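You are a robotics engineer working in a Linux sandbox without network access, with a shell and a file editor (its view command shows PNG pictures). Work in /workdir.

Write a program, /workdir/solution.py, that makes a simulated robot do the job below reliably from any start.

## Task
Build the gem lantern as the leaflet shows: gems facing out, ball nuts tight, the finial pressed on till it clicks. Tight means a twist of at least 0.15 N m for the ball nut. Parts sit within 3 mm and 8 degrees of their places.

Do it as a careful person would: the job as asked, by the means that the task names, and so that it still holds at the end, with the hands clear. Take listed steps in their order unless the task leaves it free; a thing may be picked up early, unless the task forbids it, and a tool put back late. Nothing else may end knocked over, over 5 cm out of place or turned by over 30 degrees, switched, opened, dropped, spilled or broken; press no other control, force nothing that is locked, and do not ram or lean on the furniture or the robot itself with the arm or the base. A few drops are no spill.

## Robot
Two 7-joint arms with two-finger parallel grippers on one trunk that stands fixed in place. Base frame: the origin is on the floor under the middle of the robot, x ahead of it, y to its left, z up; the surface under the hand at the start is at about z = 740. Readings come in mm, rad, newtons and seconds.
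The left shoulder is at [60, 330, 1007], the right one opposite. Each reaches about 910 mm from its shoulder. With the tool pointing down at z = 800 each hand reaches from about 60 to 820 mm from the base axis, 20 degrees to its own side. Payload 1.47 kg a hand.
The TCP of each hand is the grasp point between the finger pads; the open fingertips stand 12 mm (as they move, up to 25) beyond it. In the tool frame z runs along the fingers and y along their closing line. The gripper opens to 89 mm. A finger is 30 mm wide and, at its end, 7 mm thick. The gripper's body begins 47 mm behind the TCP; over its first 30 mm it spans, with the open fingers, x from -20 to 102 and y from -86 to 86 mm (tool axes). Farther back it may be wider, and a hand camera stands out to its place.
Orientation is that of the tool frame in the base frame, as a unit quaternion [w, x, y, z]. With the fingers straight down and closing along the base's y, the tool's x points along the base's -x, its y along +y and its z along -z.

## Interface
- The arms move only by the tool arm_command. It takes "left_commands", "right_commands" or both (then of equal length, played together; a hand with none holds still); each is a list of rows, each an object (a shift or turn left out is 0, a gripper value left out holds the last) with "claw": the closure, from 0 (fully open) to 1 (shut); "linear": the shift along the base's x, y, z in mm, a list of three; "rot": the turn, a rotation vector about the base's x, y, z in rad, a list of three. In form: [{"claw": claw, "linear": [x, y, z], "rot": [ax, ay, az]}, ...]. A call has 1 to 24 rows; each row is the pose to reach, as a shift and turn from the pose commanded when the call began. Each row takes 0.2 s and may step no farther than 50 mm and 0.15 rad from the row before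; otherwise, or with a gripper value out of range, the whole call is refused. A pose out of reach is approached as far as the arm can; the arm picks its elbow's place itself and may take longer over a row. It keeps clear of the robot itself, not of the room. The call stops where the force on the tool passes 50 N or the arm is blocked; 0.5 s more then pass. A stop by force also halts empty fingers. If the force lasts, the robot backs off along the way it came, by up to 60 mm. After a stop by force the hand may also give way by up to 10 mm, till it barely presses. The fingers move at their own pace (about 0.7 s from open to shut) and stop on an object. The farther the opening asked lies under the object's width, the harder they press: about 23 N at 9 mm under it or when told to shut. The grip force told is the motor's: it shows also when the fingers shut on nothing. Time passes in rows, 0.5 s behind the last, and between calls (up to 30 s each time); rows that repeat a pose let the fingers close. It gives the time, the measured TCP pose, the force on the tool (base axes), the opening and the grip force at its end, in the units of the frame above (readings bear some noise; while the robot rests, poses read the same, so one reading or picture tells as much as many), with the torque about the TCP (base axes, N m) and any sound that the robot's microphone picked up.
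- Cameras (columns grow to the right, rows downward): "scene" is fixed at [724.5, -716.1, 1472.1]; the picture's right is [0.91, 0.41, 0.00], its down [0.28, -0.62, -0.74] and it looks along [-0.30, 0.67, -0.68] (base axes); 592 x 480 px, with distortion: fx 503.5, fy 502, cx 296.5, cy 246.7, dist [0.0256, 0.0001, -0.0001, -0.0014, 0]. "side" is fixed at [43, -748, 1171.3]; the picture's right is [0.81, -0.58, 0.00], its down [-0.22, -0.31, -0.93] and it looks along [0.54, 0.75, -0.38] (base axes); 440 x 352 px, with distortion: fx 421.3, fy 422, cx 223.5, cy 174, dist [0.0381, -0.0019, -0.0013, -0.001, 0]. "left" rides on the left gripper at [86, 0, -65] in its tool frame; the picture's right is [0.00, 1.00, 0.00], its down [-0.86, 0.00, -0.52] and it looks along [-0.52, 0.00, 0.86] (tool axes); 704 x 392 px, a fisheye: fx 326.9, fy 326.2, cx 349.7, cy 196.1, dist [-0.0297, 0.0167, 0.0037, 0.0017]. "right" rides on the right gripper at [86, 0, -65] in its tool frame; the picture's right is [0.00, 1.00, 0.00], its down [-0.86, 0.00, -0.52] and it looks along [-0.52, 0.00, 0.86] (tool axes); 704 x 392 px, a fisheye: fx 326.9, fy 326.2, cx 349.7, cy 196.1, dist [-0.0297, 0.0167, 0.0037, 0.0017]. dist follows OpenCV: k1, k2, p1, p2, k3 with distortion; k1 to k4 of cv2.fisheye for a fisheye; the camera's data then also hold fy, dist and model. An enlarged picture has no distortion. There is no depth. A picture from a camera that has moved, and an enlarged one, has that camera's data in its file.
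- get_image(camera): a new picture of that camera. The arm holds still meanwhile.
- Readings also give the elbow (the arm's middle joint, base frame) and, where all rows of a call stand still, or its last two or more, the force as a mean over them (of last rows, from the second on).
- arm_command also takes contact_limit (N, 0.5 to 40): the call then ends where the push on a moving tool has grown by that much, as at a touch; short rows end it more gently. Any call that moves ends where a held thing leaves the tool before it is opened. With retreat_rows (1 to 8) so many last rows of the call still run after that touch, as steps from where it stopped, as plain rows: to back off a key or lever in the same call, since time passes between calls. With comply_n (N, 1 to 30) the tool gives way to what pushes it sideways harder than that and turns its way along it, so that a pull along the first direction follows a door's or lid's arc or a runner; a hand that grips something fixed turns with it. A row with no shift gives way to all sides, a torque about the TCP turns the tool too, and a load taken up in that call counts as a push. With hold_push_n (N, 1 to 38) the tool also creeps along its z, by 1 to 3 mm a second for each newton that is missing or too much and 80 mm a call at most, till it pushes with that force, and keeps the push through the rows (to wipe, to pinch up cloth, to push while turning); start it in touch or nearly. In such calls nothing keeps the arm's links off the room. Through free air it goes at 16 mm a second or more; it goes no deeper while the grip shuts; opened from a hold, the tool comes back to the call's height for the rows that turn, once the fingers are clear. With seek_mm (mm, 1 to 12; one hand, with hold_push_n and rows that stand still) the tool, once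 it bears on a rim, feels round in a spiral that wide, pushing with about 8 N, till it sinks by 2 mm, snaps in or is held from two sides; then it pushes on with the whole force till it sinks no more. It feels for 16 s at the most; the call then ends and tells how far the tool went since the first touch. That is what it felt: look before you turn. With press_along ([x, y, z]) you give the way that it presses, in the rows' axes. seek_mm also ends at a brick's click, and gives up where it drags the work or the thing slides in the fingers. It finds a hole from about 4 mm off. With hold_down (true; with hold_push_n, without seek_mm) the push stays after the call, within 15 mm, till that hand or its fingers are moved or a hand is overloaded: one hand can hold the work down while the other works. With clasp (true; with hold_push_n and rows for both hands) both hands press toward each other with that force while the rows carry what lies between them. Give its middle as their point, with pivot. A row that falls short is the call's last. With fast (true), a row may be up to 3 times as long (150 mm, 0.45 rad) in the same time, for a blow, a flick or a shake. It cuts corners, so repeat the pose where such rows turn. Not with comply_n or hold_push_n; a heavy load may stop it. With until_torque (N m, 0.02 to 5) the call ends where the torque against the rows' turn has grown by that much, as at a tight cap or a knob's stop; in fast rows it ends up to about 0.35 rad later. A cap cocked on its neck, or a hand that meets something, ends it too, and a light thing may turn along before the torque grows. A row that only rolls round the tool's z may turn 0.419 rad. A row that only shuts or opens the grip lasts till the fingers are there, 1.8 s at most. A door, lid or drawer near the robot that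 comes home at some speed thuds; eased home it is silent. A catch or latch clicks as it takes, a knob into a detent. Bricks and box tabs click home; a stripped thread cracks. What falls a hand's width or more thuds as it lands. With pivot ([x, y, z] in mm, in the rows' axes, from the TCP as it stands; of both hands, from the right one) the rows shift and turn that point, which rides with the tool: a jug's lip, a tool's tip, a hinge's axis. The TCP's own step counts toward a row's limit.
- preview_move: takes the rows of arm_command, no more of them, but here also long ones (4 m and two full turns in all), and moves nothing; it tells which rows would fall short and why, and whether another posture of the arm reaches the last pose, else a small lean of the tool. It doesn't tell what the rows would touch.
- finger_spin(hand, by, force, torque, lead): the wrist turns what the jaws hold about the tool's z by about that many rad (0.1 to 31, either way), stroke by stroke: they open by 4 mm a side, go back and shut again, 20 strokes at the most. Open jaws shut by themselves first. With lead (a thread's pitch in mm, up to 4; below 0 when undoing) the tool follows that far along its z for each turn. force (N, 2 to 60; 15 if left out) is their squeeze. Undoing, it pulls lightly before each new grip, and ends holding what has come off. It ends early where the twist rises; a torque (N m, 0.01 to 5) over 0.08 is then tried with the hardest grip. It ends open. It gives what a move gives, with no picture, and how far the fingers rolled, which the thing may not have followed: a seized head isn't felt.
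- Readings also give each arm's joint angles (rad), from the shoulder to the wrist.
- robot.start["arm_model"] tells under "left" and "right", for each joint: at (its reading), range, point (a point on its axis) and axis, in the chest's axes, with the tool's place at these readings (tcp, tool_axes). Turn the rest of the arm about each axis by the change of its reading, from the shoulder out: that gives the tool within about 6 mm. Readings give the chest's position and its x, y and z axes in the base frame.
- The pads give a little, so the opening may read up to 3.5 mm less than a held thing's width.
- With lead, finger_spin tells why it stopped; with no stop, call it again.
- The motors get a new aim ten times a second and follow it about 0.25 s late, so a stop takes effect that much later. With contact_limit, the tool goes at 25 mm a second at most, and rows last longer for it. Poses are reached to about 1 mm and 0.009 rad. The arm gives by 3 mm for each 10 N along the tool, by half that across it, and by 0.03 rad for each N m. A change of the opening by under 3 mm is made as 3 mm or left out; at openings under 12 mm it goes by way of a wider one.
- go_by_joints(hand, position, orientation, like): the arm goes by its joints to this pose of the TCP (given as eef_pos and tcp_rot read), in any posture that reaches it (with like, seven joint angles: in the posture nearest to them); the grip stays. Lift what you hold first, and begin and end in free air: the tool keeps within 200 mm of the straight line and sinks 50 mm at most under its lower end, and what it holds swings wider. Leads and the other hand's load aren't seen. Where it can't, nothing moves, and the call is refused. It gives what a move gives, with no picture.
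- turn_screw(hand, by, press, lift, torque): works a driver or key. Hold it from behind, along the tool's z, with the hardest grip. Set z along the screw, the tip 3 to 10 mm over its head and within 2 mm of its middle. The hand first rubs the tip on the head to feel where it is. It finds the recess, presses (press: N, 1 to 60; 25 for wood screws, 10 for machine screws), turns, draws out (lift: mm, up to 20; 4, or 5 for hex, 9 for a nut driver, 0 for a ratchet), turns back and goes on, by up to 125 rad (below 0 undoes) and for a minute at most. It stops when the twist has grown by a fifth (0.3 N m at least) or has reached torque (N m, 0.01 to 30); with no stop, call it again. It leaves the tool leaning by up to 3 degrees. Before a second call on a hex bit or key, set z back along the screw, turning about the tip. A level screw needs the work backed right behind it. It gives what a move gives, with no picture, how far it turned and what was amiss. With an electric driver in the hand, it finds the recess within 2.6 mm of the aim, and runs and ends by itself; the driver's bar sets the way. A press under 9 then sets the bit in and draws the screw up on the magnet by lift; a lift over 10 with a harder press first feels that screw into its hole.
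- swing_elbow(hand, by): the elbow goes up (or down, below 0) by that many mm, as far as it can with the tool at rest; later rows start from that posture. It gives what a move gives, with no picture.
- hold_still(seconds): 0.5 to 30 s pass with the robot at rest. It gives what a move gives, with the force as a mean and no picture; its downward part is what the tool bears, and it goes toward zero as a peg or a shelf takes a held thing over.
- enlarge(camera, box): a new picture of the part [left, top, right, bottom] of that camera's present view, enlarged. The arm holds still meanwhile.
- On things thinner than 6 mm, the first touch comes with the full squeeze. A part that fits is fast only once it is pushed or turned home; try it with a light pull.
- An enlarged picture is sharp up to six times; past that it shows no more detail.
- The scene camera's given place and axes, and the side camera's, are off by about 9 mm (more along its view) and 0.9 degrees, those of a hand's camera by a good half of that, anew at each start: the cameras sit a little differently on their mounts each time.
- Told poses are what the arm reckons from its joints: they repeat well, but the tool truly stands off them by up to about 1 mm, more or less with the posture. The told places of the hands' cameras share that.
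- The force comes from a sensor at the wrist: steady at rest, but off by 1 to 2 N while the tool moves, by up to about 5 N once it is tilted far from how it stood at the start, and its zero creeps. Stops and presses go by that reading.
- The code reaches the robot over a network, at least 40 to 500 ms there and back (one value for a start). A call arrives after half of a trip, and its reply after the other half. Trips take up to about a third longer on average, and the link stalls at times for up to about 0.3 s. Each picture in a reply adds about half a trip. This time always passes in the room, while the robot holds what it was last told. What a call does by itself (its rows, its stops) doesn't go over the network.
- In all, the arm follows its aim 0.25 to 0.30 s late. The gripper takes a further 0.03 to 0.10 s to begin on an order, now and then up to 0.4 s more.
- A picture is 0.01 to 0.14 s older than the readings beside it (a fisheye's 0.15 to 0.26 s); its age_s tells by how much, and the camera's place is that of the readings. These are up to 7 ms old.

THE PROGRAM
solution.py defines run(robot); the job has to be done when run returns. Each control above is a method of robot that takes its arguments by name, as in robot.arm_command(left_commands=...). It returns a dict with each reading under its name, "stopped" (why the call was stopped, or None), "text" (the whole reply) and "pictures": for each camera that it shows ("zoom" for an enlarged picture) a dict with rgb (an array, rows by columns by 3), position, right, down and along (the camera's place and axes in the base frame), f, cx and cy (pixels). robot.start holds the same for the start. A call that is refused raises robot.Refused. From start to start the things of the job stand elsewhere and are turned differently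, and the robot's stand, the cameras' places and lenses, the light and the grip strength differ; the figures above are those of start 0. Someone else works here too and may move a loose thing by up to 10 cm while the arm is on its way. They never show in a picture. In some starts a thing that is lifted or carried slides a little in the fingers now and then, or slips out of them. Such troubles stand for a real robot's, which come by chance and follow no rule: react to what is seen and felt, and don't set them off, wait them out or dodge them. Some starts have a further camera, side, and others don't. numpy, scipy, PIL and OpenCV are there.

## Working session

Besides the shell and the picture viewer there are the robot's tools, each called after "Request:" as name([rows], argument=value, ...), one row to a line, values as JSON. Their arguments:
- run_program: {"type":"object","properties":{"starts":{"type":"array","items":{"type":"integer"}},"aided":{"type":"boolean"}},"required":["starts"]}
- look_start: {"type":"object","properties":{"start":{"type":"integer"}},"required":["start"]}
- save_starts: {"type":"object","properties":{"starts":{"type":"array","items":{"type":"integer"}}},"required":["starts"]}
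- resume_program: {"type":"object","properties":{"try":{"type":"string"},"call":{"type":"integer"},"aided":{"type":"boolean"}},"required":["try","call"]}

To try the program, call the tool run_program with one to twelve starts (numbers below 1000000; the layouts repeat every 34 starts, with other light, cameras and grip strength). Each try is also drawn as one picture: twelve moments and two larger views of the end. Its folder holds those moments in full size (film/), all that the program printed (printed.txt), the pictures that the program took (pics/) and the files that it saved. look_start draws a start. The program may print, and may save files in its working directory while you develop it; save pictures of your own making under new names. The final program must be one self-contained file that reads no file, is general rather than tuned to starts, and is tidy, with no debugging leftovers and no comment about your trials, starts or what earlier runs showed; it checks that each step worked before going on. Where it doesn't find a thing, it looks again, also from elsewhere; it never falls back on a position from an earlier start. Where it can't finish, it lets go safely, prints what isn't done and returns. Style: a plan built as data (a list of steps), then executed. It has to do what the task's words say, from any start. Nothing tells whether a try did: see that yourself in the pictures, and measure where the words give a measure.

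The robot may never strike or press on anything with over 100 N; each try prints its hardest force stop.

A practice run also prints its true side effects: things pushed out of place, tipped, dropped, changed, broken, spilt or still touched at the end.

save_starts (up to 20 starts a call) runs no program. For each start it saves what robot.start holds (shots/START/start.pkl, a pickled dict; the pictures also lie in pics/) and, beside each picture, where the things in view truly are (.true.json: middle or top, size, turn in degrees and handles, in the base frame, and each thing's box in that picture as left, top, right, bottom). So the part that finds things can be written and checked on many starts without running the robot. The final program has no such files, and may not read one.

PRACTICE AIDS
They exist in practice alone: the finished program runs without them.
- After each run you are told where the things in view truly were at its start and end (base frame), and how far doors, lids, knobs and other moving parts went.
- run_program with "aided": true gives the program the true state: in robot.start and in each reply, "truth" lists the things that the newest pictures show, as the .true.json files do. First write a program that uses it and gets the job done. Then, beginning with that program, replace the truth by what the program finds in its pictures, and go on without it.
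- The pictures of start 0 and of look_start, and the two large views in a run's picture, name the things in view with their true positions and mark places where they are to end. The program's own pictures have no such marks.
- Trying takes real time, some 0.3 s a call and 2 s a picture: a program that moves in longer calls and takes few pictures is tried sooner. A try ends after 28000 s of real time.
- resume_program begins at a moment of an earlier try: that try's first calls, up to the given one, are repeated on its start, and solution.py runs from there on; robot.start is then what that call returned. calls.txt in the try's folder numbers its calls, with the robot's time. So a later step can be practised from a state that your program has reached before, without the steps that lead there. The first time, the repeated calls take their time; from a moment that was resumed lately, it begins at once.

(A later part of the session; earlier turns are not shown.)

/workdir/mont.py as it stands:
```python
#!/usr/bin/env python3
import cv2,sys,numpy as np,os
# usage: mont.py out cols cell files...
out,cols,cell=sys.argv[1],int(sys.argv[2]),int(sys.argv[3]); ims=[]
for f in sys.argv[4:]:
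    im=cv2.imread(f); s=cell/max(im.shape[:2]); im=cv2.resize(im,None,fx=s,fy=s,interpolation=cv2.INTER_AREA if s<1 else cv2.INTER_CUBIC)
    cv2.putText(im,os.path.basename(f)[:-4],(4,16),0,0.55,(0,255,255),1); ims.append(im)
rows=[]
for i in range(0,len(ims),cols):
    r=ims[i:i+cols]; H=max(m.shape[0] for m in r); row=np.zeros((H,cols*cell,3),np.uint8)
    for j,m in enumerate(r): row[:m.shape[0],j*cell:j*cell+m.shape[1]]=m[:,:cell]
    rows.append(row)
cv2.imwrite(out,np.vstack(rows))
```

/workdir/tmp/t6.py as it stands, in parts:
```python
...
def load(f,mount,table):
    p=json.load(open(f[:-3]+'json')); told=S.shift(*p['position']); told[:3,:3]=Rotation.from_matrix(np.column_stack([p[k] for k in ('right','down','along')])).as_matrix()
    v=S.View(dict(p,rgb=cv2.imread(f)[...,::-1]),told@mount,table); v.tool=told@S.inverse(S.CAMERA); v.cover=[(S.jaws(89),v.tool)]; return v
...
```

Request:
run_program(starts=[306,309,312,315,318,321,324,327,328,331,334,337])

```text
start 306: the program ran to its end; ended at 1684 s after 833 calls; force stops 0; side effects: ln pane on the floor; picture: runs/035_start306/film.png
truly, at the start (base frame, mm): lantern base middle [682.0, 92.0, 804.0], turned -114.0 degrees; grooved post middle [472.0, 397.0, 802.0], turned -72.0 degrees; gem pane middle [446.0, 285.0, 793.0], turned -88.0 degrees; grooved post middle [521.0, 414.0, 802.0], turned -72.0 degrees; gem pane middle [494.0, 287.0, 793.0], turned -88.0 degrees; grooved post middle [570.0, 430.0, 802.0], turned -72.0 degrees; gem pane middle [590.0, 290.0, 793.0], turned -88.0 degrees; grooved post middle [619.0, 446.0, 802.0], turned -72.0 degrees; gem pane middle [542.0, 288.0, 793.0], turned -88.0 degrees; votive holder middle [676.0, -75.0, 756.0],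 turned 73.0 degrees; votive candle middle [779.0, -281.0, 779.0], turned 120.0 degrees; lantern top middle [484.0, -8.0, 749.0], turned -155.0 degrees; lantern dome middle [435.0, -337.0, 762.0], turned -138.0 degrees; ball nut middle [586.0, -316.0, 752.0], turned -24.0 degrees; ball nut middle [586.0, -374.0, 752.0], turned -92.0 degrees; ball nut middle [844.0, -129.0, 752.0], turned 117.0 degrees
truly, at the end (base frame, mm): lantern base middle [623.0, 115.0, 804.0], turned -113.0 degrees; grooved post middle [600.0, 172.0, 804.0], turned -24.0 degrees; gem pane middle [287.0, 404.0, 3.0], turned -170.0 degrees; grooved post middle [566.0, 91.0, 804.0], turned -24.0 degrees; gem pane middle [606.0, 73.0, 805.0], turned -23.0 degrees; grooved post middle [647.0, 57.0, 804.0], turned -23.0 degrees; gem pane middle [582.0, 132.0, 805.0], turned -113.0 degrees; grooved post middle [681.0, 138.0, 804.0], turned -23.0 degrees; gem pane middle [642.0, 155.0, 805.0], turned 157.0 degrees; votive holder middle [623.0, 115.0, 774.0], turned 140.0 degrees; votive candle middle [624.0, 115.0, 801.0], turned -158.0 degrees; lantern top middle [484.0, -8.0, 749.0], turned -155.0 degrees; lantern dome middle [435.0, -337.0, 762.0], turned -138.0 degrees; ball nut middle [586.0, -316.0, 752.0], turned -24.0 degrees; ball nut middle [586.0, -374.0, 752.0], turned -92.0 degrees; ball nut middle [844.0, -129.0, 752.0], turned 117.0 degrees
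Could not fit a pane: no pane can be taken to its place.
Not done: fit a pane; fit a top; fit a nut; tighten a nut; fit a nut; tighten a nut; fit a nut; tighten a nut; fit a nut; tighten a nut; fit a dome; fit a finial; press home a finial

start 309: the program ran to its end; ended at 3191 s after 1307 calls; force stops 0; side effects: none; picture: runs/035_start309/film.png
truly, at the start (base frame, mm): lantern base middle [623.0, 103.0, 804.0], turned 175.0 degrees; grooved post middle [437.0, 366.0, 802.0], turned -80.0 degrees; gem pane middle [557.0, 246.0, 793.0], turned -92.0 degrees; grooved post middle [488.0, 375.0, 802.0], turned -80.0 degrees; gem pane middle [605.0, 245.0, 793.0], turned -92.0 degrees; grooved post middle [539.0, 384.0, 802.0], turned -80.0 degrees; gem pane middle [701.0, 242.0, 793.0], turned -92.0 degrees; grooved post middle [591.0, 393.0, 802.0], turned -80.0 degrees; gem pane middle [653.0, 243.0, 793.0], turned -92.0 degrees; votive holder middle [390.0, -127.0, 756.0], turned 144.0 degrees; votive candle middle [501.0, 57.0, 779.0], turned -45.0 degrees; lantern top middle [517.0, -81.0, 749.0], turned 27.0 degrees; lantern dome middle [770.0, -182.0, 762.0], turned 11.0 degrees; ball nut middle [397.0, -309.0, 752.0], turned 28.0 degrees; ball nut middle [642.0, -171.0, 752.0], turned -82.0 degrees; ball nut middle [484.0, -201.0, 752.0], turned 40.0 degrees
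truly, at the end (base frame, mm): lantern base middle [624.0, 103.0, 804.0], turned 175.0 degrees; grooved post middle [576.0, 63.0, 804.0], turned -6.0 degrees; gem pane middle [579.0, 107.0, 805.0], turned -95.0 degrees; grooved post middle [584.0, 151.0, 804.0], turned -95.0 degrees; gem pane middle [620.0, 57.0, 805.0], turned -5.0 degrees; grooved post middle [664.0, 55.0, 804.0], turned -96.0 degrees; gem pane middle [670.0, 98.0, 805.0], turned 85.0 degrees; grooved post middle [672.0, 143.0, 804.0], turned -95.0 degrees; gem pane middle [629.0, 148.0, 805.0], turned 174.0 degrees; votive holder middle [624.0, 103.0, 774.0], turned 164.0 degrees; votive candle middle [625.0, 103.0, 801.0], turned -19.0 degrees; lantern top middle [624.0, 103.0, 863.0], turned 85.0 degrees; lantern dome middle [625.0, 102.0, 887.0], turned 33.0 degrees; ball nut middle [664.0, 55.0, 871.0], turned 88.0 degrees; ball nut middle [576.0, 63.0, 871.0], turned -98.0 degrees; ball nut middle [584.0, 151.0, 871.0], turned 56.0 degrees
The lantern is built.

start 312: the program ran to its end; ended at 1928 s after 778 calls; force stops 0; side effects: none; picture: runs/035_start312/film.png
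truly, at the start (base frame, mm): lantern base middle [566.0, 73.0, 804.0], turned -5.0 degrees; grooved post middle [543.0, 424.0, 802.0], turned -101.0 degrees; gem pane middle [534.0, 257.0, 793.0], turned -77.0 degrees; grooved post middle [594.0, 414.0, 802.0], turned -101.0 degrees; gem pane middle [581.0, 267.0, 793.0], turned -77.0 degrees; grooved post middle [644.0, 404.0, 802.0], turned -101.0 degrees; gem pane middle [675.0, 289.0, 793.0], turned -77.0 degrees; grooved post middle [695.0, 393.0, 802.0], turned -101.0 degrees; gem pane middle [628.0, 278.0, 793.0], turned -77.0 degrees; votive holder middle [733.0, 148.0, 756.0], turned -111.0 degrees; votive candle middle [721.0, 2.0, 779.0], turned 109.0 degrees; lantern top middle [508.0, -130.0, 749.0], turned -20.0 degrees; lantern dome middle [641.0, -233.0, 762.0], turned 101.0 degrees; ball nut middle [778.0, -371.0, 752.0], turned -12.0 degrees; ball nut middle [754.0, -104.0, 752.0], turned -178.0 degrees; ball nut middle [704.0, -135.0, 752.0], turned 36.0 degrees
truly, at the end (base frame, mm): lantern base middle [565.0, 71.0, 804.0], turned -4.0 degrees; grooved post middle [518.0, 31.0, 804.0], turned -94.0 degrees; gem pane middle [610.0, 68.0, 805.0], turned 86.0 degrees; grooved post middle [524.0, 118.0, 804.0], turned -94.0 degrees; gem pane middle [561.0, 26.0, 805.0], turned -4.0 degrees; grooved post middle [606.0, 25.0, 804.0], turned -95.0 degrees; gem pane middle [520.0, 74.0, 805.0], turned -94.0 degrees; grooved post middle [612.0, 112.0, 804.0], turned -94.0 degrees; gem pane middle [569.0, 117.0, 805.0], turned 176.0 degrees; votive holder middle [565.0, 72.0, 774.0], turned -115.0 degrees; votive candle middle [566.0, 71.0, 801.0], turned 179.0 degrees; lantern top middle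 [565.0, 70.0, 863.0], turned -4.0 degrees; lantern dome middle [566.0, 71.0, 887.0], turned 111.0 degrees; ball nut middle [606.0, 24.0, 871.0], turned -45.0 degrees; ball nut middle [612.0, 112.0, 871.0], turned 146.0 degrees; ball nut middle [524.0, 118.0, 871.0], turned 3.0 degrees
The lantern is built.

start 315: the program ran to its end; ended at 2002 s after 798 calls; force stops 0; side effects: none; picture: runs/035_start315/film.png
truly, at the start (base frame, mm): lantern base middle [484.0, 97.0, 804.0], turned 151.0 degrees; grooved post middle [542.0, 456.0, 802.0], turned -111.0 degrees; gem pane middle [538.0, 283.0, 793.0], turned -91.0 degrees; grooved post middle [590.0, 437.0, 802.0], turned -111.0 degrees; gem pane middle [586.0, 282.0, 793.0], turned -91.0 degrees; grooved post middle [638.0, 418.0, 802.0], turned -111.0 degrees; gem pane middle [682.0, 279.0, 793.0], turned -91.0 degrees; grooved post middle [686.0, 399.0, 802.0], turned -111.0 degrees; gem pane middle [634.0, 280.0, 793.0], turned -91.0 degrees; votive holder middle [633.0, 49.0, 756.0], turned -129.0 degrees; votive candle middle [641.0, -38.0, 779.0], turned 43.0 degrees; lantern top middle [492.0, -156.0, 749.0], turned -102.0 degrees; lantern dome middle [473.0, -279.0, 762.0], turned 21.0 degrees; ball nut middle [390.0, -135.0, 752.0], turned 149.0 degrees; ball nut middle [754.0, -45.0, 752.0], turned 22.0 degrees; ball nut middle [753.0, 29.0, 752.0], turned -49.0 degrees
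truly, at the end (base frame, mm): lantern base middle [484.0, 97.0, 804.0], turned 150.0 degrees; grooved post middle [424.0, 81.0, 804.0], turned -118.0 degrees; gem pane middle [444.0, 120.0, 805.0], turned -120.0 degrees; grooved post middle [467.0, 158.0, 804.0], turned -29.0 degrees; gem pane middle [461.0, 58.0, 805.0], turned -30.0 degrees; grooved post middle [500.0, 37.0, 804.0], turned -29.0 degrees; gem pane middle [523.0, 75.0, 805.0], turned 60.0 degrees; grooved post middle [544.0, 114.0, 804.0], turned -120.0 degrees; gem pane middle [506.0, 137.0, 805.0], turned 150.0 degrees; votive holder middle [484.0, 97.0, 774.0], turned -113.0 degrees; votive candle middle [484.0, 97.0, 801.0], turned 43.0 degrees; lantern top middle [484.0, 97.0, 863.0], turned -30.0 degrees; lantern dome middle [485.0, 97.0, 887.0], turned 37.0 degrees; ball nut middle [467.0, 157.0, 871.0], turned -178.0 degrees; ball nut middle [500.0, 37.0, 871.0], turned -51.0 degrees; ball nut middle [544.0, 114.0, 871.0], turned -21.0 degrees
The lantern is built.

start 318: the program ran to its end; ended at 1839 s after 767 calls; force stops 0; side effects: none; picture: runs/035_start318/film.png
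truly, at the start (base frame, mm): lantern base middle [464.0, 149.0, 804.0], turned 32.0 degrees; grooved post middle [415.0, 493.0, 802.0], turned -118.0 degrees; gem pane middle [517.0, 298.0, 793.0], turned -89.0 degrees; grooved post middle [461.0, 468.0, 802.0], turned -118.0 degrees; gem pane middle [565.0, 299.0, 793.0], turned -89.0 degrees; grooved post middle [506.0, 444.0, 802.0], turned -118.0 degrees; gem pane middle [661.0, 300.0, 793.0], turned -89.0 degrees; grooved post middle [552.0, 420.0, 802.0], turned -118.0 degrees; gem pane middle [613.0, 299.0, 793.0], turned -89.0 degrees; votive holder middle [594.0, 62.0, 756.0], turned 70.0 degrees; votive candle middle [596.0, -10.0, 779.0], turned 140.0 degrees; lantern top middle [452.0, -101.0, 749.0], turned -78.0 degrees; lantern dome middle [728.0, -148.0, 762.0], turned 153.0 degrees; ball nut middle [552.0, -155.0, 752.0], turned 66.0 degrees; ball nut middle [662.0, 95.0, 752.0], turned 107.0 degrees; ball nut middle [460.0, -290.0, 752.0], turned 46.0 degrees
truly, at the end (base frame, mm): lantern base middle [464.0, 148.0, 804.0], turned 32.0 degrees; grooved post middle [525.0, 134.0, 804.0], turned -148.0 degrees; gem pane middle [441.0, 186.0, 805.0], turned -148.0 degrees; grooved post middle [450.0, 87.0, 804.0], turned -60.0 degrees; gem pane middle [426.0, 124.0, 805.0], turned -58.0 degrees; grooved post middle [404.0, 161.0, 804.0], turned -57.0 degrees; gem pane middle [489.0, 109.0, 805.0], turned 32.0 degrees; grooved post middle [478.0, 209.0, 804.0], turned -58.0 degrees; gem pane middle [503.0, 172.0, 805.0], turned 122.0 degrees; votive holder middle [464.0, 148.0, 774.0], turned 147.0 degrees; votive candle middle [465.0, 147.0, 801.0], turned 157.0 degrees; lantern top middle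 [464.0, 148.0, 863.0], turned -58.0 degrees; lantern dome middle [465.0, 148.0, 887.0], turned 154.0 degrees; ball nut middle [403.0, 162.0, 871.0], turned 24.0 degrees; ball nut middle [477.0, 209.0, 871.0], turned 97.0 degrees; ball nut middle [450.0, 87.0, 871.0], turned 37.0 degrees
The lantern is built.

start 321: the program ran to its end; ended at 2342 s after 932 calls; force stops 0; side effects: none; picture: runs/035_start321/film.png
truly, at the start (base frame, mm): lantern base middle [693.0, 141.0, 804.0], turned 170.0 degrees; grooved post middle [475.0, 473.0, 802.0], turned -86.0 degrees; gem pane middle [550.0, 330.0, 793.0], turned -83.0 degrees; grooved post middle [527.0, 477.0, 802.0], turned -86.0 degrees; gem pane middle [597.0, 336.0, 793.0], turned -83.0 degrees; grooved post middle [578.0, 480.0, 802.0], turned -86.0 degrees; gem pane middle [693.0, 347.0, 793.0], turned -83.0 degrees; grooved post middle [630.0, 484.0, 802.0], turned -86.0 degrees; gem pane middle [645.0, 341.0, 793.0], turned -83.0 degrees; votive holder middle [520.0, 166.0, 756.0], turned -22.0 degrees; votive candle middle [592.0, -241.0, 779.0], turned 73.0 degrees; lantern top middle [511.0, -43.0, 749.0], turned -129.0 degrees; lantern dome middle [417.0, -207.0, 762.0], turned -40.0 degrees; ball nut middle [831.0, -89.0, 752.0], turned -136.0 degrees; ball nut middle [729.0, -200.0, 752.0], turned 62.0 degrees; ball nut middle [629.0, 13.0, 752.0], turned 44.0 degrees
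truly, at the end (base frame, mm): lantern base middle [641.0, 161.0, 804.0], turned 170.0 degrees; grooved post middle [692.0, 198.0, 804.0], turned -98.0 degrees; gem pane middle [596.0, 168.0, 805.0], turned -100.0 degrees; grooved post middle [677.0, 110.0, 804.0], turned -11.0 degrees; gem pane middle [633.0, 116.0, 805.0], turned -9.0 degrees; grooved post middle [604.0, 212.0, 804.0], turned -9.0 degrees; gem pane middle [686.0, 153.0, 805.0], turned 81.0 degrees; grooved post middle [590.0, 125.0, 804.0], turned -98.0 degrees; gem pane middle [648.0, 206.0, 805.0], turned 170.0 degrees; votive holder middle [641.0, 161.0, 774.0], turned 59.0 degrees; votive candle middle [641.0, 161.0, 801.0], turned 153.0 degrees; lantern top middle [640.0, 161.0, 863.0], turned -99.0 degrees; lantern dome middle [641.0, 161.0, 887.0], turned 11.0 degrees; ball nut middle [691.0, 197.0, 871.0], turned -146.0 degrees; ball nut middle [677.0, 110.0, 871.0], turned 55.0 degrees; ball nut middle [605.0, 212.0, 871.0], turned 37.0 degrees
The lantern is built.

start 324: the program ran to its end; ended at 2007 s after 812 calls; force stops 0; side effects: none; picture: runs/035_start324/film.png
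truly, at the start (base frame, mm): lantern base middle [478.0, 119.0, 804.0], turned 67.0 degrees; grooved post middle [566.0, 475.0, 802.0], turned -93.0 degrees; gem pane middle [531.0, 326.0, 793.0], turned -102.0 degrees; grooved post middle [618.0, 473.0, 802.0], turned -93.0 degrees; gem pane middle [578.0, 316.0, 793.0], turned -102.0 degrees; grooved post middle [670.0, 470.0, 802.0], turned -93.0 degrees; gem pane middle [673.0, 297.0, 793.0], turned -102.0 degrees; grooved post middle [722.0, 467.0, 802.0], turned -93.0 degrees; gem pane middle [626.0, 307.0, 793.0], turned -102.0 degrees; votive holder middle [644.0, 85.0, 756.0], turned 153.0 degrees; votive candle middle [385.0, -174.0, 779.0], turned -85.0 degrees; lantern top middle [425.0, -64.0, 749.0], turned 83.0 degrees; lantern dome middle [459.0, -224.0, 762.0], turned 126.0 degrees; ball nut middle [690.0, -251.0, 752.0], turned 85.0 degrees; ball nut middle [633.0, 9.0, 752.0], turned 57.0 degrees; ball nut middle [735.0, 111.0, 752.0], turned -173.0 degrees
truly, at the end (base frame, mm): lantern base middle [478.0, 118.0, 804.0], turned 67.0 degrees; grooved post middle [455.0, 175.0, 804.0], turned -23.0 degrees; gem pane middle [437.0, 136.0, 805.0], turned -113.0 degrees; grooved post middle [420.0, 95.0, 804.0], turned -26.0 degrees; gem pane middle [497.0, 159.0, 805.0], turned 157.0 degrees; grooved post middle [501.0, 60.0, 804.0], turned -26.0 degrees; gem pane middle [521.0, 100.0, 805.0], turned 67.0 degrees; grooved post middle [536.0, 141.0, 804.0], turned -112.0 degrees; gem pane middle [460.0, 76.0, 805.0], turned -23.0 degrees; votive holder middle [479.0, 117.0, 774.0], turned -171.0 degrees; votive candle middle [479.0, 117.0, 801.0], turned -18.0 degrees; lantern top middle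 [479.0, 117.0, 863.0], turned 156.0 degrees; lantern dome middle [479.0, 118.0, 887.0], turned 149.0 degrees; ball nut middle [420.0, 95.0, 871.0], turned 84.0 degrees; ball nut middle [455.0, 175.0, 871.0], turned 47.0 degrees; ball nut middle [536.0, 141.0, 871.0], turned -168.0 degrees
The lantern is built.

start 327: the program ran to its end; ended at 2122 s after 846 calls; force stops 0; side effects: none; picture: runs/035_start327/film.png
truly, at the start (base frame, mm): lantern base middle [558.0, 149.0, 804.0], turned 93.0 degrees; grooved post middle [554.0, 477.0, 802.0], turned -83.0 degrees; gem pane middle [543.0, 291.0, 793.0], turned -70.0 degrees; grooved post middle [605.0, 483.0, 802.0], turned -83.0 degrees; gem pane middle [588.0, 308.0, 793.0], turned -70.0 degrees; grooved post middle [657.0, 490.0, 802.0], turned -83.0 degrees; gem pane middle [678.0, 340.0, 793.0], turned -70.0 degrees; grooved post middle [708.0, 496.0, 802.0], turned -83.0 degrees; gem pane middle [633.0, 324.0, 793.0], turned -70.0 degrees; votive holder middle [738.0, -38.0, 756.0], turned -64.0 degrees; votive candle middle [730.0, 141.0, 779.0], turned 123.0 degrees; lantern top middle [518.0, -55.0, 749.0], turned -90.0 degrees; lantern dome middle [816.0, -84.0, 762.0], turned 12.0 degrees; ball nut middle [728.0, -277.0, 752.0], turned 9.0 degrees; ball nut middle [486.0, -147.0, 752.0], turned 69.0 degrees; ball nut middle [459.0, 130.0, 752.0], turned 179.0 degrees
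truly, at the end (base frame, mm): lantern base middle [558.0, 148.0, 804.0], turned 92.0 degrees; grooved post middle [600.0, 193.0, 804.0], turned -88.0 degrees; gem pane middle [560.0, 102.0, 805.0], turned 2.0 degrees; grooved post middle [513.0, 190.0, 804.0], turned -87.0 degrees; gem pane middle [603.0, 149.0, 805.0], turned 93.0 degrees; grooved post middle [516.0, 102.0, 804.0], turned -88.0 degrees; gem pane middle [557.0, 193.0, 805.0], turned -178.0 degrees; grooved post middle [604.0, 105.0, 804.0], turned -88.0 degrees; gem pane middle [514.0, 146.0, 805.0], turned -88.0 degrees; votive holder middle [559.0, 148.0, 774.0], turned -3.0 degrees; votive candle middle [559.0, 148.0, 801.0], turned 125.0 degrees; lantern top middle [559.0, 148.0, 863.0], turned 2.0 degrees; lantern dome middle [558.0, 149.0, 887.0], turned -2.0 degrees; ball nut middle [516.0, 103.0, 871.0], turned 1.0 degrees; ball nut middle [601.0, 193.0, 871.0], turned 89.0 degrees; ball nut middle [604.0, 105.0, 871.0], turned -13.0 degrees
The lantern is built.

start 328: the program ran to its end; ended at 625 s after 295 calls; force stops 0; side effects: none; picture: runs/035_start328/film.png
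truly, at the start (base frame, mm): lantern base middle [628.0, -45.0, 804.0], turned 176.0 degrees; grooved post middle [540.0, 362.0, 802.0], turned -110.0 degrees; gem pane middle [688.0, 153.0, 793.0], turned -83.0 degrees; grooved post middle [588.0, 344.0, 802.0], turned -110.0 degrees; gem pane middle [736.0, 159.0, 793.0], turned -83.0 degrees; grooved post middle [637.0, 326.0, 802.0], turned -110.0 degrees; gem pane middle [831.0, 172.0, 793.0], turned -83.0 degrees; grooved post middle [685.0, 308.0, 802.0], turned -110.0 degrees; gem pane middle [784.0, 165.0, 793.0], turned -83.0 degrees; votive holder middle [512.0, 43.0, 756.0], turned 16.0 degrees; votive candle middle [489.0, -105.0, 779.0], turned -163.0 degrees; lantern top middle [557.0, -234.0, 749.0], turned -4.0 degrees; lantern dome middle [733.0, -367.0, 762.0], turned -16.0 degrees; ball nut middle [715.0, -166.0, 752.0], turned 176.0 degrees; ball nut middle [601.0, -432.0, 752.0], turned -96.0 degrees; ball nut middle [514.0, -344.0, 752.0], turned 64.0 degrees
truly, at the end (base frame, mm): lantern base middle [602.0, 21.0, 804.0], turned 176.0 degrees; grooved post middle [540.0, 362.0, 802.0], turned -110.0 degrees; gem pane middle [688.0, 153.0, 793.0], turned -83.0 degrees; grooved post middle [588.0, 344.0, 802.0], turned -110.0 degrees; gem pane middle [736.0, 159.0, 793.0], turned -83.0 degrees; grooved post middle [637.0, 326.0, 802.0], turned -110.0 degrees; gem pane middle [831.0, 172.0, 793.0], turned -83.0 degrees; grooved post middle [685.0, 308.0, 802.0], turned -110.0 degrees; gem pane middle [784.0, 165.0, 793.0], turned -83.0 degrees; votive holder middle [603.0, 21.0, 774.0], turned 39.0 degrees; votive candle middle [489.0, -105.0, 779.0], turned -163.0 degrees; lantern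 top middle [557.0, -234.0, 749.0], turned -4.0 degrees; lantern dome middle [733.0, -367.0, 762.0], turned -16.0 degrees; ball nut middle [715.0, -166.0, 752.0], turned 176.0 degrees; ball nut middle [601.0, -432.0, 752.0], turned -96.0 degrees; ball nut middle [514.0, -344.0, 752.0], turned 64.0 degrees
Could not fit a holder: the holder is no longer where it was.
Not done: fit a holder; fit a candle; fit a post; fit a post; fit a post; fit a post; fit a pane; fit a pane; fit a pane; fit a pane; fit a top; fit a nut; tighten a nut; fit a nut; tighten a nut; fit a nut; tighten a nut; fit a nut; tighten a nut; fit a dome; fit a finial; press home a finial

start 331: the program ran to its end; ended at 1936 s after 834 calls; force stops 0; side effects: none; picture: runs/035_start331/film.png
truly, at the start (base frame, mm): lantern base middle [559.0, 123.0, 804.0], turned -3.0 degrees; grooved post middle [591.0, 435.0, 802.0], turned -88.0 degrees; gem pane middle [556.0, 342.0, 793.0], turned -120.0 degrees; grooved post middle [643.0, 437.0, 802.0], turned -88.0 degrees; gem pane middle [598.0, 318.0, 793.0], turned -120.0 degrees; grooved post middle [695.0, 440.0, 802.0], turned -88.0 degrees; gem pane middle [681.0, 271.0, 793.0], turned -120.0 degrees; grooved post middle [746.0, 442.0, 802.0], turned -88.0 degrees; gem pane middle [639.0, 294.0, 793.0], turned -120.0 degrees; votive holder middle [688.0, 129.0, 756.0], turned -16.0 degrees; votive candle middle [723.0, -261.0, 779.0], turned -15.0 degrees; lantern top middle [550.0, -65.0, 749.0], turned 120.0 degrees; lantern dome middle [452.0, -281.0, 762.0], turned 96.0 degrees; ball nut middle [746.0, -70.0, 752.0], turned -169.0 degrees; ball nut middle [428.0, 8.0, 752.0], turned 117.0 degrees;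 ball nut middle [667.0, -46.0, 752.0], turned -57.0 degrees
truly, at the end (base frame, mm): lantern base middle [558.0, 121.0, 804.0], turned -5.0 degrees; grooved post middle [518.0, 169.0, 804.0], turned -94.0 degrees; gem pane middle [514.0, 125.0, 805.0], turned -94.0 degrees; grooved post middle [511.0, 81.0, 804.0], turned -97.0 degrees; gem pane middle [562.0, 166.0, 805.0], turned 175.0 degrees; grooved post middle [599.0, 73.0, 804.0], turned -95.0 degrees; gem pane middle [604.0, 117.0, 805.0], turned 85.0 degrees; grooved post middle [606.0, 161.0, 804.0], turned -95.0 degrees; gem pane middle [555.0, 75.0, 805.0], turned -5.0 degrees; votive holder middle [559.0, 121.0, 774.0], turned -20.0 degrees; votive candle middle [559.0, 122.0, 801.0], turned 10.0 degrees; lantern top middle [559.0, 121.0, 863.0], turned 176.0 degrees; lantern dome middle [559.0, 121.0, 887.0], turned 106.0 degrees; ball nut middle [606.0, 162.0, 871.0], turned -177.0 degrees; ball nut middle [518.0, 169.0, 871.0], turned 117.0 degrees; ball nut middle [599.0, 74.0, 871.0], turned -91.0 degrees
The lantern is built.

start 334: the program ran to its end; ended at 1884 s after 789 calls; force stops 0; side effects: none; picture: runs/035_start334/film.png
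truly, at the start (base frame, mm): lantern base middle [466.0, 141.0, 804.0], turned 126.0 degrees; grooved post middle [527.0, 478.0, 802.0], turned -119.0 degrees; gem pane middle [545.0, 294.0, 793.0], turned -89.0 degrees; grooved post middle [572.0, 453.0, 802.0], turned -119.0 degrees; gem pane middle [593.0, 295.0, 793.0], turned -89.0 degrees; grooved post middle [618.0, 428.0, 802.0], turned -119.0 degrees; gem pane middle [689.0, 296.0, 793.0], turned -89.0 degrees; grooved post middle [663.0, 403.0, 802.0], turned -119.0 degrees; gem pane middle [641.0, 295.0, 793.0], turned -89.0 degrees; votive holder middle [674.0, -47.0, 756.0], turned -47.0 degrees; votive candle middle [699.0, 92.0, 779.0], turned -36.0 degrees; lantern top middle [461.0, -115.0, 749.0], turned 165.0 degrees; lantern dome middle [486.0, -241.0, 762.0], turned -102.0 degrees; ball nut middle [571.0, -279.0, 752.0], turned -135.0 degrees; ball nut middle [663.0, -124.0, 752.0], turned 170.0 degrees; ball nut middle [635.0, 156.0, 752.0], turned -120.0 degrees
truly, at the end (base frame, mm): lantern base middle [466.0, 141.0, 804.0], turned 127.0 degrees; grooved post middle [458.0, 80.0, 804.0], turned -143.0 degrees; gem pane middle [440.0, 178.0, 805.0], turned -143.0 degrees; grooved post middle [405.0, 150.0, 804.0], turned -142.0 degrees; gem pane middle [431.0, 114.0, 805.0], turned -53.0 degrees; grooved post middle [476.0, 203.0, 804.0], turned -54.0 degrees; gem pane middle [494.0, 105.0, 805.0], turned 37.0 degrees; grooved post middle [528.0, 132.0, 804.0], turned -143.0 degrees; gem pane middle [503.0, 168.0, 805.0], turned 127.0 degrees; votive holder middle [467.0, 141.0, 774.0], turned -71.0 degrees; votive candle middle [468.0, 141.0, 801.0], turned -29.0 degrees; lantern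 top middle [468.0, 141.0, 863.0], turned -143.0 degrees; lantern dome middle [467.0, 142.0, 887.0], turned -94.0 degrees; ball nut middle [405.0, 150.0, 871.0], turned -143.0 degrees; ball nut middle [528.0, 133.0, 871.0], turned 145.0 degrees; ball nut middle [475.0, 203.0, 871.0], turned -124.0 degrees
The lantern is built.

start 337: the program ran to its end; ended at 1936 s after 819 calls; force stops 0; side effects: none; picture: runs/035_start337/film.png
truly, at the start (base frame, mm): lantern base middle [501.0, 42.0, 804.0], turned 108.0 degrees; grooved post middle [554.0, 340.0, 802.0], turned -79.0 degrees; gem pane middle [587.0, 188.0, 793.0], turned -79.0 degrees; grooved post middle [605.0, 350.0, 802.0], turned -79.0 degrees; gem pane middle [634.0, 197.0, 793.0], turned -79.0 degrees; grooved post middle [656.0, 360.0, 802.0], turned -79.0 degrees; gem pane middle [728.0, 216.0, 793.0], turned -79.0 degrees; grooved post middle [707.0, 370.0, 802.0], turned -79.0 degrees; gem pane middle [681.0, 206.0, 793.0], turned -79.0 degrees; votive holder middle [763.0, -69.0, 756.0], turned -42.0 degrees; votive candle middle [731.0, -234.0, 779.0], turned -33.0 degrees; lantern top middle [508.0, -134.0, 749.0], turned -90.0 degrees; lantern dome middle [670.0, -126.0, 762.0], turned -130.0 degrees; ball nut middle [791.0, -352.0, 752.0], turned 179.0 degrees; ball nut middle [578.0, -243.0, 752.0], turned 169.0 degrees; ball nut middle [751.0, -135.0, 752.0], turned 6.0 degrees
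truly, at the end (base frame, mm): lantern base middle [501.0, 41.0, 804.0], turned 108.0 degrees; grooved post middle [446.0, 69.0, 804.0], turned -163.0 degrees; gem pane middle [488.0, 84.0, 805.0], turned -162.0 degrees; grooved post middle [529.0, 97.0, 804.0], turned -159.0 degrees; gem pane middle [457.0, 27.0, 805.0], turned -72.0 degrees; grooved post middle [473.0, -14.0, 804.0], turned -163.0 degrees; gem pane middle [514.0, -3.0, 805.0], turned 18.0 degrees; grooved post middle [557.0, 13.0, 804.0], turned -72.0 degrees; gem pane middle [545.0, 56.0, 805.0], turned 108.0 degrees; votive holder middle [502.0, 41.0, 774.0], turned -39.0 degrees; votive candle middle [502.0, 42.0, 801.0], turned -1.0 degrees; lantern top middle [501.0, 42.0, 863.0], turned -72.0 degrees; lantern dome middle [502.0, 42.0, 887.0], turned -128.0 degrees; ball nut middle [556.0, 13.0, 871.0], turned 135.0 degrees; ball nut middle [529.0, 97.0, 871.0], turned 161.0 degrees; ball nut middle [473.0, -14.0, 871.0], turned -105.0 degrees
The lantern is built.
```

```bash
cd /workdir; for r in runs/035_*; do echo == $r; grep 'TROUBLE\|CRASH' $r/notes.txt | cut -c1-150; done; grep -v '^drag' runs/035_start328/notes.txt | sed -n '15,70p' | cut -c1-260
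```

```text
== runs/035_start306
TROUBLE 861.7 the pane slipped out of the fingers
TROUBLE 1437.8 the pane met something above its place
TROUBLE 1447.0 the pane slipped out of the fingers
TROUBLE 1512.9 no pane can be taken to its place
TROUBLE 1601.4 no pane can be taken to its place
TROUBLE 1683.6 no pane can be taken to its place
== runs/035_start309
TROUBLE 646.4 the pane did not go in
TROUBLE 837.0 the pane slipped out of the fingers
TROUBLE 1150.0 the pane slipped out of the fingers
TROUBLE 1258.8 the pane is no longer where it was
TROUBLE 2910.7 the dome slipped out of the fingers
== runs/035_start312
== runs/035_start315
== runs/035_start318
== runs/035_start321
TROUBLE 758.5 the pane did not go in
TROUBLE 800.5 the pane did not go in
== runs/035_start324
== runs/035_start327
== runs/035_start328
TROUBLE 185.2 the right arm stopped short: stopped in row 1 (left hand): the held thing left the tool; the commanded pose is now the measured one
TROUBLE 295.5 the holder is no longer where it was
TROUBLE 404.3 the holder is no longer where it was
TROUBLE 509.8 the holder is no longer where it was
TROUBLE 611.5 the holder is no longer where it was
== runs/035_start331
== runs/035_start334
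== runs/035_start337
STEP 1 55 fetch_base 48
base -37.06 70 110 17.18
see base right [628.97 -45.1  740.  ] [-0.66  0.    0.  ] 0.0 0.89 d001
see base right [628.3  -44.77 739.99] [-0.67  0.32 -0.01] 0.0 0.87 d002
 grip 51.1 [ 0.6 -0.9  0. ] 20.7 0.36
see base right [603.98  20.94 739.99] [-0.38 -0.06  0.  ] 0.0 0.86 d003
STEP 2 72 make_room 51
STEP 3 72 fit_part 53
plan holder 2.11 ('left', 44, 0) None
see holder left [511.83  42.94 740.  ] [-2.01  0.51  0.  ] 0.0 0.99 d004
see holder left [512.51  43.12 740.34] [0.68 0.17 0.34] 0.0 0.99 d005
 grip 44.1 [-0.1 -0.2  0.2] 20.3 0.11
TROUBLE 185.2 the right arm stopped short: stopped in row 1 (left hand): the held thing left the tool; the commanded pose is now the measured one
base [((0.73), 0.6, [605.0, 21.0], 0), ((0.73), (0.93), [605.0, 21.0], 0)]
holder [((0.56), 0.6, [599.0, 20.0], 0), ((0.44), (0.76), [638.0, 616.0], 180), ((0.38), (0.75), [638.0, 616.0], 0), ((0.35), (0.73), [548.0, 621.0], 180), ((0.27), (0.73), [548.0, 616.0], 0), ((0.42), (0.68), [553.0, 605.0], 90), ((0.6), (0.66), [642.0, 602.0
plan holder 11.09 ('left', 44, 35) (array([532., 170.]), 0)
rests holder [(90, (0.23)), (0, (0.32)), (90, (0.23)), (90, (0.22)), (90, (0.25)), (90, (0.22)), (90, (0.24)), (90, (0.21)), (90, (0.29)), (90, (0.21)), (180, (0.39))]
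examined [638.02 617.68 762.  ] 90.0 d006
TROUBLE 295.5 the holder is no longer where it was
top [((0.96), 0.6, [559.0, -234.0], 0), ((0.96), (0.81), [559.0, -234.0], 0)]
dome [((0.94), 0.6, [735.0, -367.0], 0), ((0.94), (0.99), [735.0, -367.0], 0), ((0.44), (0.99), [727.0, -367.0], 142)]
holder [((0.43), 0.6, [638.0, 597.0], 90), ((0.63), (0.85), [552.0, 613.0], 180), ((0.58), (0.84), [552.0, 613.0], 0), ((0.63), (0.81), [636.0, 611.0], 180), ((0.5), (0.81), [636.0, 612.0], 0), ((0.34), (0.73), [495.0, -89.0], 90), ((0.34), (0.73), [495.0, -89
candle [((0.88), 0.6, [491.0, -105.0], 0), ((0.88), (0.92), [491.0, -105.0], 0)]
finial [((0.7), 0.6, [680.0, -221.0], 90), ((0.7), (0.95), [680.0, -220.0], 90), ((0.71), (0.93), [681.0, -220.0], 90)]
nut [((0.96), 0.6, [603.0, -433.0], 0), ((0.68), (0.96), [624.0, -364.0], 180), ((0.91), (0.96), [625.0, -364.0], 0), ((0.96), (0.96), [603.0, -433.0], 0), ((0.68), (0.95), [603.0, -433.0], 180), ((0.95), (0.95), [516.0, -345.0], 0), ((0.7), (0.95), [516.0, -3
nut [((0.87), 0.6, [625.0, -364.0], 0), ((0.68), (0.96), [624.0, -364.0], 180), ((0.91), (0.96), [625.0, -364.0], 0), ((0.95), (0.95), [516.0, -345.0], 0), ((0.7), (0.95), [516.0, -345.0], 180)]
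nut [((0.92), 0.6, [717.0, -167.0], 0), ((0.68), (0.96), [624.0, -364.0], 180), ((0.91), (0.96), [625.0, -364.0], 0), ((0.96), (0.89), [717.0, -167.0], 0), ((0.68), (0.89), [717.0, -167.0], 180)]
nut [((0.96), (0.89), [717.0, -167.0], 0), ((0.68), (0.89), [717.0, -167.0], 180)]
plan holder 39.26 ('left', 44, 45) (array([534., 186.]), 90)
rests holder [(180, (0.28)), (0, (0.22)), (90, (0.22)), (90, (0.25)), (90, (0.24)), (90, (0.26)), (90, (0.25)), (90, (0.26)), (90, (0.23)), (90, (0.27)), (180, (0.28))]
examined [552.17 612.67 756.  ] 180.0 d007
TROUBLE 404.3 the holder is no longer where it was
holder [((0.52), 0.6, [551.0, 607.0], 180), ((0.5), (0.83), [637.0, 610.0], 180), ((0.5), (0.82), [550.0, 610.0], 180), ((0.41), (0.82), [637.0, 610.0], 0), ((0.46), (0.82), [550.0, 610.0], 0), ((0.42), (0.7), [551.0, 592.0], 90), ((0.43), (0.69), [635.0, 592.
plan holder 39.57 ('left', 44, 45) (array([536., 188.]), 90)
rests holder [(180, (0.26)), (0, (0.22)), (90, (0.27)), (90, (0.3)), (90, (0.23)), (90, (0.26)), (90, (0.27)), (90, (0.24)), (90, (0.19)), (90, (0.26)), (180, (0.26))]
examined [636.52 610.32 756.  ] 180.0 d008
TROUBLE 509.8 the holder is no longer where it was
holder [((0.52), 0.6, [635.0, 607.0], 180), ((0.4), (0.74), [639.0, 621.0], 180), ((0.35), (0.74), [638.0, 616.0], 0), ((0.36), (0.73), [547.0, 621.0], 180), ((0.26), (0.72), [548.0, 617.0], 0), ((0.46), (0.67), [554.0, 605.0], 90), ((0.54), (0.66), [641.0, 60
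plan holder 33.34 ('left', 44, 0) (array([478.,  30.]), 90)
rests holder [(90, (0.24)), (0, (0.33)), (90, (0.24)), (90, (0.21)), (90, (0.23)), (90, (0.23)), (90, (0.27)), (90, (0.26)), (90, (0.25)), (90, (0.23)), (180, (0.42))]
examined [639.85 619.06 762.  ] 90.0 d009
TROUBLE 611.5 the holder is no longer where it was
STEP 4 293 withdraw 243
```

```bash
cd /workdir; python3 mont.py tmp/m.jpg 2 600 runs/035_start328/d006.jpg runs/035_start328/d007.jpg; ls runs/035_start328/film | head -20; for s in 306 309 321; do echo == $s; grep -v '^drag' runs/035_start$s/notes.txt | grep -n -B9 -A3 'TROUBLE' | cut -c1-190 | head -60; done | head -64
```

```text
00_0s.png
01_24s.png
02_43s.png
03_68s.png
04_119s.png
05_156s.png
06_185s.png
07_234s.png
08_321s.png
09_414s.png
10_499s.png
11_625s.png
== 306
123- close [-0.03  0.44  0.28  0.    0.   -0.04  0.18 -0.07  0.13 -0.03  0.19  0.   -0.22 -3.53  0.59] [0.88 0.88 0.91 0.98] d048
124-  down pane [0. 0.] [ 0.31  0.25 -0.1 ] [-0.5  0.   2.4]
125-see pane left [606.16  74.05 758.2 ] [ 0.32  1.32 -0.  ] 0.45 0.93 d049
126-STEP 11 417 fit_part 177
127-plan pane 2.27 ('left', 6, 0) None
128-see pane left [547.14 287.99 746.15] [1.69 1.54 0.15] 3.15 0.65 d050
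129- gems True 0.29
130-see pane left [545.88 288.41 746.22] [-1.27  0.42  0.06] 2.55 0.92 d051
131- grip 5.6 [-0.5 -0.1  0.2] 19.1 2.55
132:TROUBLE 861.7 the pane slipped out of the fingers
133-pane rack [((0.77), 0.6, [520.0, 286.0], 0), ((0.77), (0.82), [520.0, 286.0], 0)]
134-pane [((0.44), 0.6, [546.0, 303.0], 1), ((0.22), (0.43), [537.0, 350.0], 90), ((0.62), (0.43), [537.0, 349.0], 90), ((0.49), 0.55, [536.0, 350.0], 89), ((0.94), 0.55, [536.0, 350.0], 89)
135-plan pane inf None None
--
166-  down pane [0. 0.] [ 0.26 -0.39 -0.26] [-1.1  0.   2.2]
167-see pane left [640.1  152.21 757.94] [-0.21 -1.6  -0.26] 0.86 0.98 d064
168-STEP 12 681 fit_part 303
169-plan pane 2.35 ('left', 6, 0) None
170-see pane left [449.02 283.46 746.19] [ 0.5  -1.73  0.19] 3.68 0.88 d065
171- gems True 0.36
172-see pane left [449.44 283.92 744.98] [ 0.42  0.46 -1.22] 3.74 0.87 d066
173- grip 5.6 [-1.1 -0.1  0.1] 19.3 4.06
174- align [ 0.88  0.17  0.47  0.05 -0.11 -0.05  1.24  0.16 -1.1  -0.42  0.13  0.    0.69 -2.04 -0.75] [0.79 0.69 0.47 0.83] d067
175:TROUBLE 1437.8 the pane met something above its place
176:TROUBLE 1447.0 the pane slipped out of the fingers
177-top [((0.95), 0.6, [484.0, -9.0], 0), ((0.95), (0.85), [484.0, -9.0], 0)]
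178-dome [((0.93), 0.6, [434.0, -337.0], 0), ((0.36), (0.97), [425.0, -337.0], 142), ((0.93), (0.97), [434.0, -337.0], 0)]
179-finial [((0.66), 0.6, [574.0, -171.0], 90), ((0.66), (0.91), [574.0, -171.0], 90), ((0.69), (0.88), [574.0, -171.0], 90)]
180-nut [((0.98), 0.6, [586.0, -373.0], 0), ((0.69), (0.99), [586.0, -315.0], 180), ((0.97), (0.99), [586.0, -315.0], 0), ((0.7), (0.99), [586.0, -373.0], 180), ((0.98), (0.99), [586.0, -373
181-nut [((0.97), 0.6, [586.0, -315.0], 0), ((0.69), (0.99), [586.0, -315.0], 180), ((0.97), (0.99), [586.0, -315.0], 0)]
182-nut [((0.97), 0.6, [844.0, -128.0], 0), ((0.97), (0.93), [844.0, -128.0], 0), ((0.7), (0.93), [844.0, -127.0], 180), ((0.93), (0.91), [479.0, -174.0], 0)]
183-nut [((0.94), 0.6, [479.0, -174.0], 0), ((0.93), (0.91), [479.0, -174.0], 0), ((0.69), (0.9), [479.0, -174.0], 180)]
184-pane [((0.13), 0.6, [410.0, 418.0], 5), ((0.01), 0.55, [590.0, 297.0], 2), ((0.01), 0.55, [590.0, 296.0], 4), ((0.02), 0.55, [552.0, 283.0], 5), ((0.0), 0.55, [547.0, 291.0], 2), ((0.12)
185-plan pane inf None None
186:TROUBLE 1512.9 no pane can be taken to its place
187-pane [((0.23), 0.6, [413.0, 428.0], 4), ((0.03), 0.55, [593.0, 284.0], 3), ((0.03), 0.55, [591.0, 284.0], 2), ((0.04), 0.55, [546.0, 288.0], 4), ((0.03), 0.55, [534.0, 286.0], 5), ((0.08
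188-plan pane inf None None
189:TROUBLE 1601.4 no pane can be taken to its place
190-pane [((0.21), 0.6, [407.0, 425.0], 1), ((0.0), 0.55, [592.0, 295.0], 2), ((0.01), 0.55, [593.0, 289.0], 4), ((0.01), 0.55, [547.0, 289.0], 2), ((0.01), 0.55, [545.0, 282.0], 4), ((0.01)
191-plan pane inf None None
192:TROUBLE 1683.6 no pane can be taken to its place
193-STEP 13 833 withdraw 420
== 309
94-  down pane [1.46 1.06] [1.29 0.87 5.13] [-3.5  1.1  1.9]
95-  down pane [0.56 1.71] [1.29 1.27 5.33] [-3.   0.1  2.3]
96-  down pane [-0.56  1.71] [-0.31  1.77  5.13] [-0.7 -1.4  2.9]
97-  down pane [-1.46  1.06] [-0.91  1.17  5.33] [-0.7  0.1  1.8]
98-  down pane [-1.8  0. ] [-1.51  0.07  5.03] [2.7 0.4 1.3]
99-  down pane [-1.46 -1.06] [-1.51 -0.33  5.03] [2.  0.4 1.4]
100-  down pane [-0.56 -1.71] [-0.31 -0.73  5.23] [-0.9  2.6  1.6]
101-  down pane [ 0.56 -1.71] [-0.01 -0.93  5.13] [-0.1  4.1  1.1]
102-  down pane [ 1.46 -1.06] [ 0.59 -1.03  5.13] [-3.9  5.6  3. ]
103:TROUBLE 646.4 the pane did not go in
104-plan pane 2.39 ('left', 6, 0) None
105- align [ 0.19 -0.08 -0.32  0.06 -0.08 -0.13  0.17 -0.11  4.62  0.04  0.45  0.    0.72  1.69  0.79] [0.81 0.75 0.72 0.69] d036
106- align [-0.13  0.33 -0.66  0.04 -0.09 -0.06  0.28  0.    0.15 -0.   -0.11  0.    0.68  1.75  0.69] [0.83 0.77 0.73 0.64] d037
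--
117- close [-0.16 -0.33 -0.12  0.    0.    0.18 -0.17  0.08 -0.01  0.03 -0.05  0.    1.71  1.14  0.32] [0.85 0.87 0.81 0.87] d043
118-  down pane [0. 0.] [ 0.05 -0.56  0.09] [0.1 0.7 2.7]
119-see pane left [619.65  59.03 757.83] [-0.53 -0.25 -0.17] 0.31 0.95 d044
120-STEP 11 416 fit_part 140
121-plan pane 2.71 ('left', 6, 0) None
122-see pane left [656.27 242.49 746.12] [-0.24 -0.83  0.12] 2.61 0.75 d045
```

View /workdir/tmp/m.jpg

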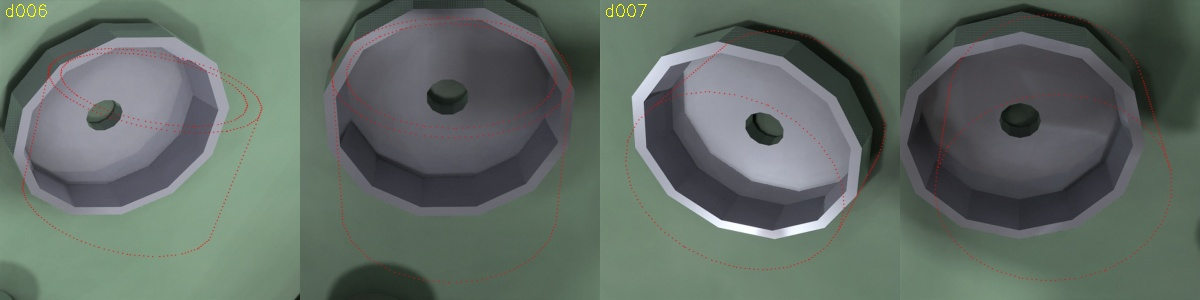

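```bash
cd /workdir; echo == 321; grep -v '^drag' runs/035_start321/notes.txt | awk '/STEP 11/{exit} /STEP 9/{p=1} p' | grep -v 'down pane \[[^0]' | cut -c1-170 | head -50; echo == 306; python3 - <<'E'
import pickle
L=pickle.load(open('runs/035_start306/rec.pkl','rb'))
for i,(n,kw,r) in enumerate(L):
    if isinstance(r,dict) and 1408<r.get('t',0)<1448 and n=='arm_command':
        print(i,{k:(len(v) if isinstance(v,list) else v) for k,v in kw.items()},r['t'],r['left_eef_pos'],r['left_ft_force'],(r.get('stopped') or '')[:70],r['left_gripper_width'],r['left_grasp_force'],r['text'].partition('heard:')[2][:60])
E
```

```text
== 321
STEP 9 265 fit_part 104
plan pane 2.15 ('left', 6, 0) None
see pane left [552.95 331.28 746.09] [ 1.17 -0.15  0.09] 2.12 0.9 d036
 gems True 0.31
see pane left [552.62 331.25 746.01] [-0.34 -0.04 -0.08] 2.03 0.92 d037
 grip 5.7 [-0.9 -0.5  0.6] 27.3 2.13
 align [-0.25  0.56  0.58 -0.01  0.    0.16 -1.31 -0.23 -1.27 -0.04  0.24  0.    0.59 -1.72  0.19] [0.93 0.93 0.81 0.82] d038
 close [ 0.06 -0.04  0.21  0.    0.    0.09 -0.18  0.03  0.51 -0.05 -0.15  0.    0.62 -2.1  -0.08] [0.91 0.98 0.86 0.95] d039
  down pane [0. 0.] [ 0.13 -0.36  0.8 ] [-1.3 -0.3  3.7]
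see pane left [601.29 169.47 757.57] [ 1.35 -0.81 -0.08] 0.76 0.95 d040
STEP 10 299 fit_part 114
plan pane 2.68 ('left', 6, 0) None
see pane left [600.53 337.23 746.1 ] [ 1.11 -0.13  0.1 ] 2.26 0.74 d041
 gems True 0.31
see pane left [600.21 337.12 744.79] [-0.32 -0.11 -1.31] 2.03 0.89 d042
 grip 5.7 [ 0.1 -0.4  0.4] 27.3 1.87
 align [-0.29 -0.89  0.18  0.    0.07 -0.19  1.94  0.17 -1.36 -0.11 -0.13  0.    0.35 -2.76  0.01] [0.78 0.67 0.77 0.78] d043
 close [ 0.08  0.25  0.55  0.    0.    0.03  0.11 -0.03  0.17  0.01  0.05  0.    0.29 -2.26  0.04] [0.87 0.81 0.75 0.91] d044
  down pane [0. 0.] [ 0.66 -0.13 -0.24] [-0.6 -0.5  2.3]
see pane left [635.23 119.44 757.7 ] [-0.22  0.95  0.05] 0.69 0.92 d045
== 306
690 {'left_commands': 13, 'contact_limit': 5} 1410.0 [442.4, 283.2, 827.5] [-0.9, -0.3, 0.0]  22.0 0.0 
693 {'left_commands': 1} 1413.2 [443.2, 284.2, 823.5] [-0.9, -0.1, 0.0]  22.0 0.1 
694 {'left_commands': 1} 1414.4 [442.9, 284.3, 823.5] [-1.1, -0.1, 0.1]  5.6 19.3 
695 {'left_commands': 22} 1420.4 [563.8, 181.0, 968.3] [-0.8, 0.5, -2.1]  5.6 18.9 
696 {'left_commands': 16} 1424.4 [664.6, 95.7, 969.3] [-1.0, -0.4, -2.2]  5.6 19.4 
697 {'right_commands': 5} 1426.8 [664.8, 95.4, 969.7] [-0.9, -0.3, -2.1]  5.6 19.3 
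701 {'left_commands': 1} 1435.4 [665.0, 95.3, 969.0] [-1.0, -0.3, -1.7]  5.6 19.1 
702 {'left_commands': 8, 'contact_limit': 4} 1437.8 [665.7, 94.8, 949.0] [-1.0, -0.3, 0.2] stopped in row 8 (left hand): the force on the tool changed by as much 5.6 19.0 
703 {'right_commands': 19} 1442.7 [664.9, 94.6, 949.1] [-1.0, -0.3, 0.3]  5.6 19.1 
704 {'left_commands': 22} 1447.0 [409.2, 419.4, 1046.1] [-0.9, -0.3, -0.1] stopped in row 17 (left hand): the held thing left the tool; the comma 0.0 16.7  thud
stopped in row 17 (left hand): the held thing left the
```

View /workdir/runs/035_start306/d067.jpg

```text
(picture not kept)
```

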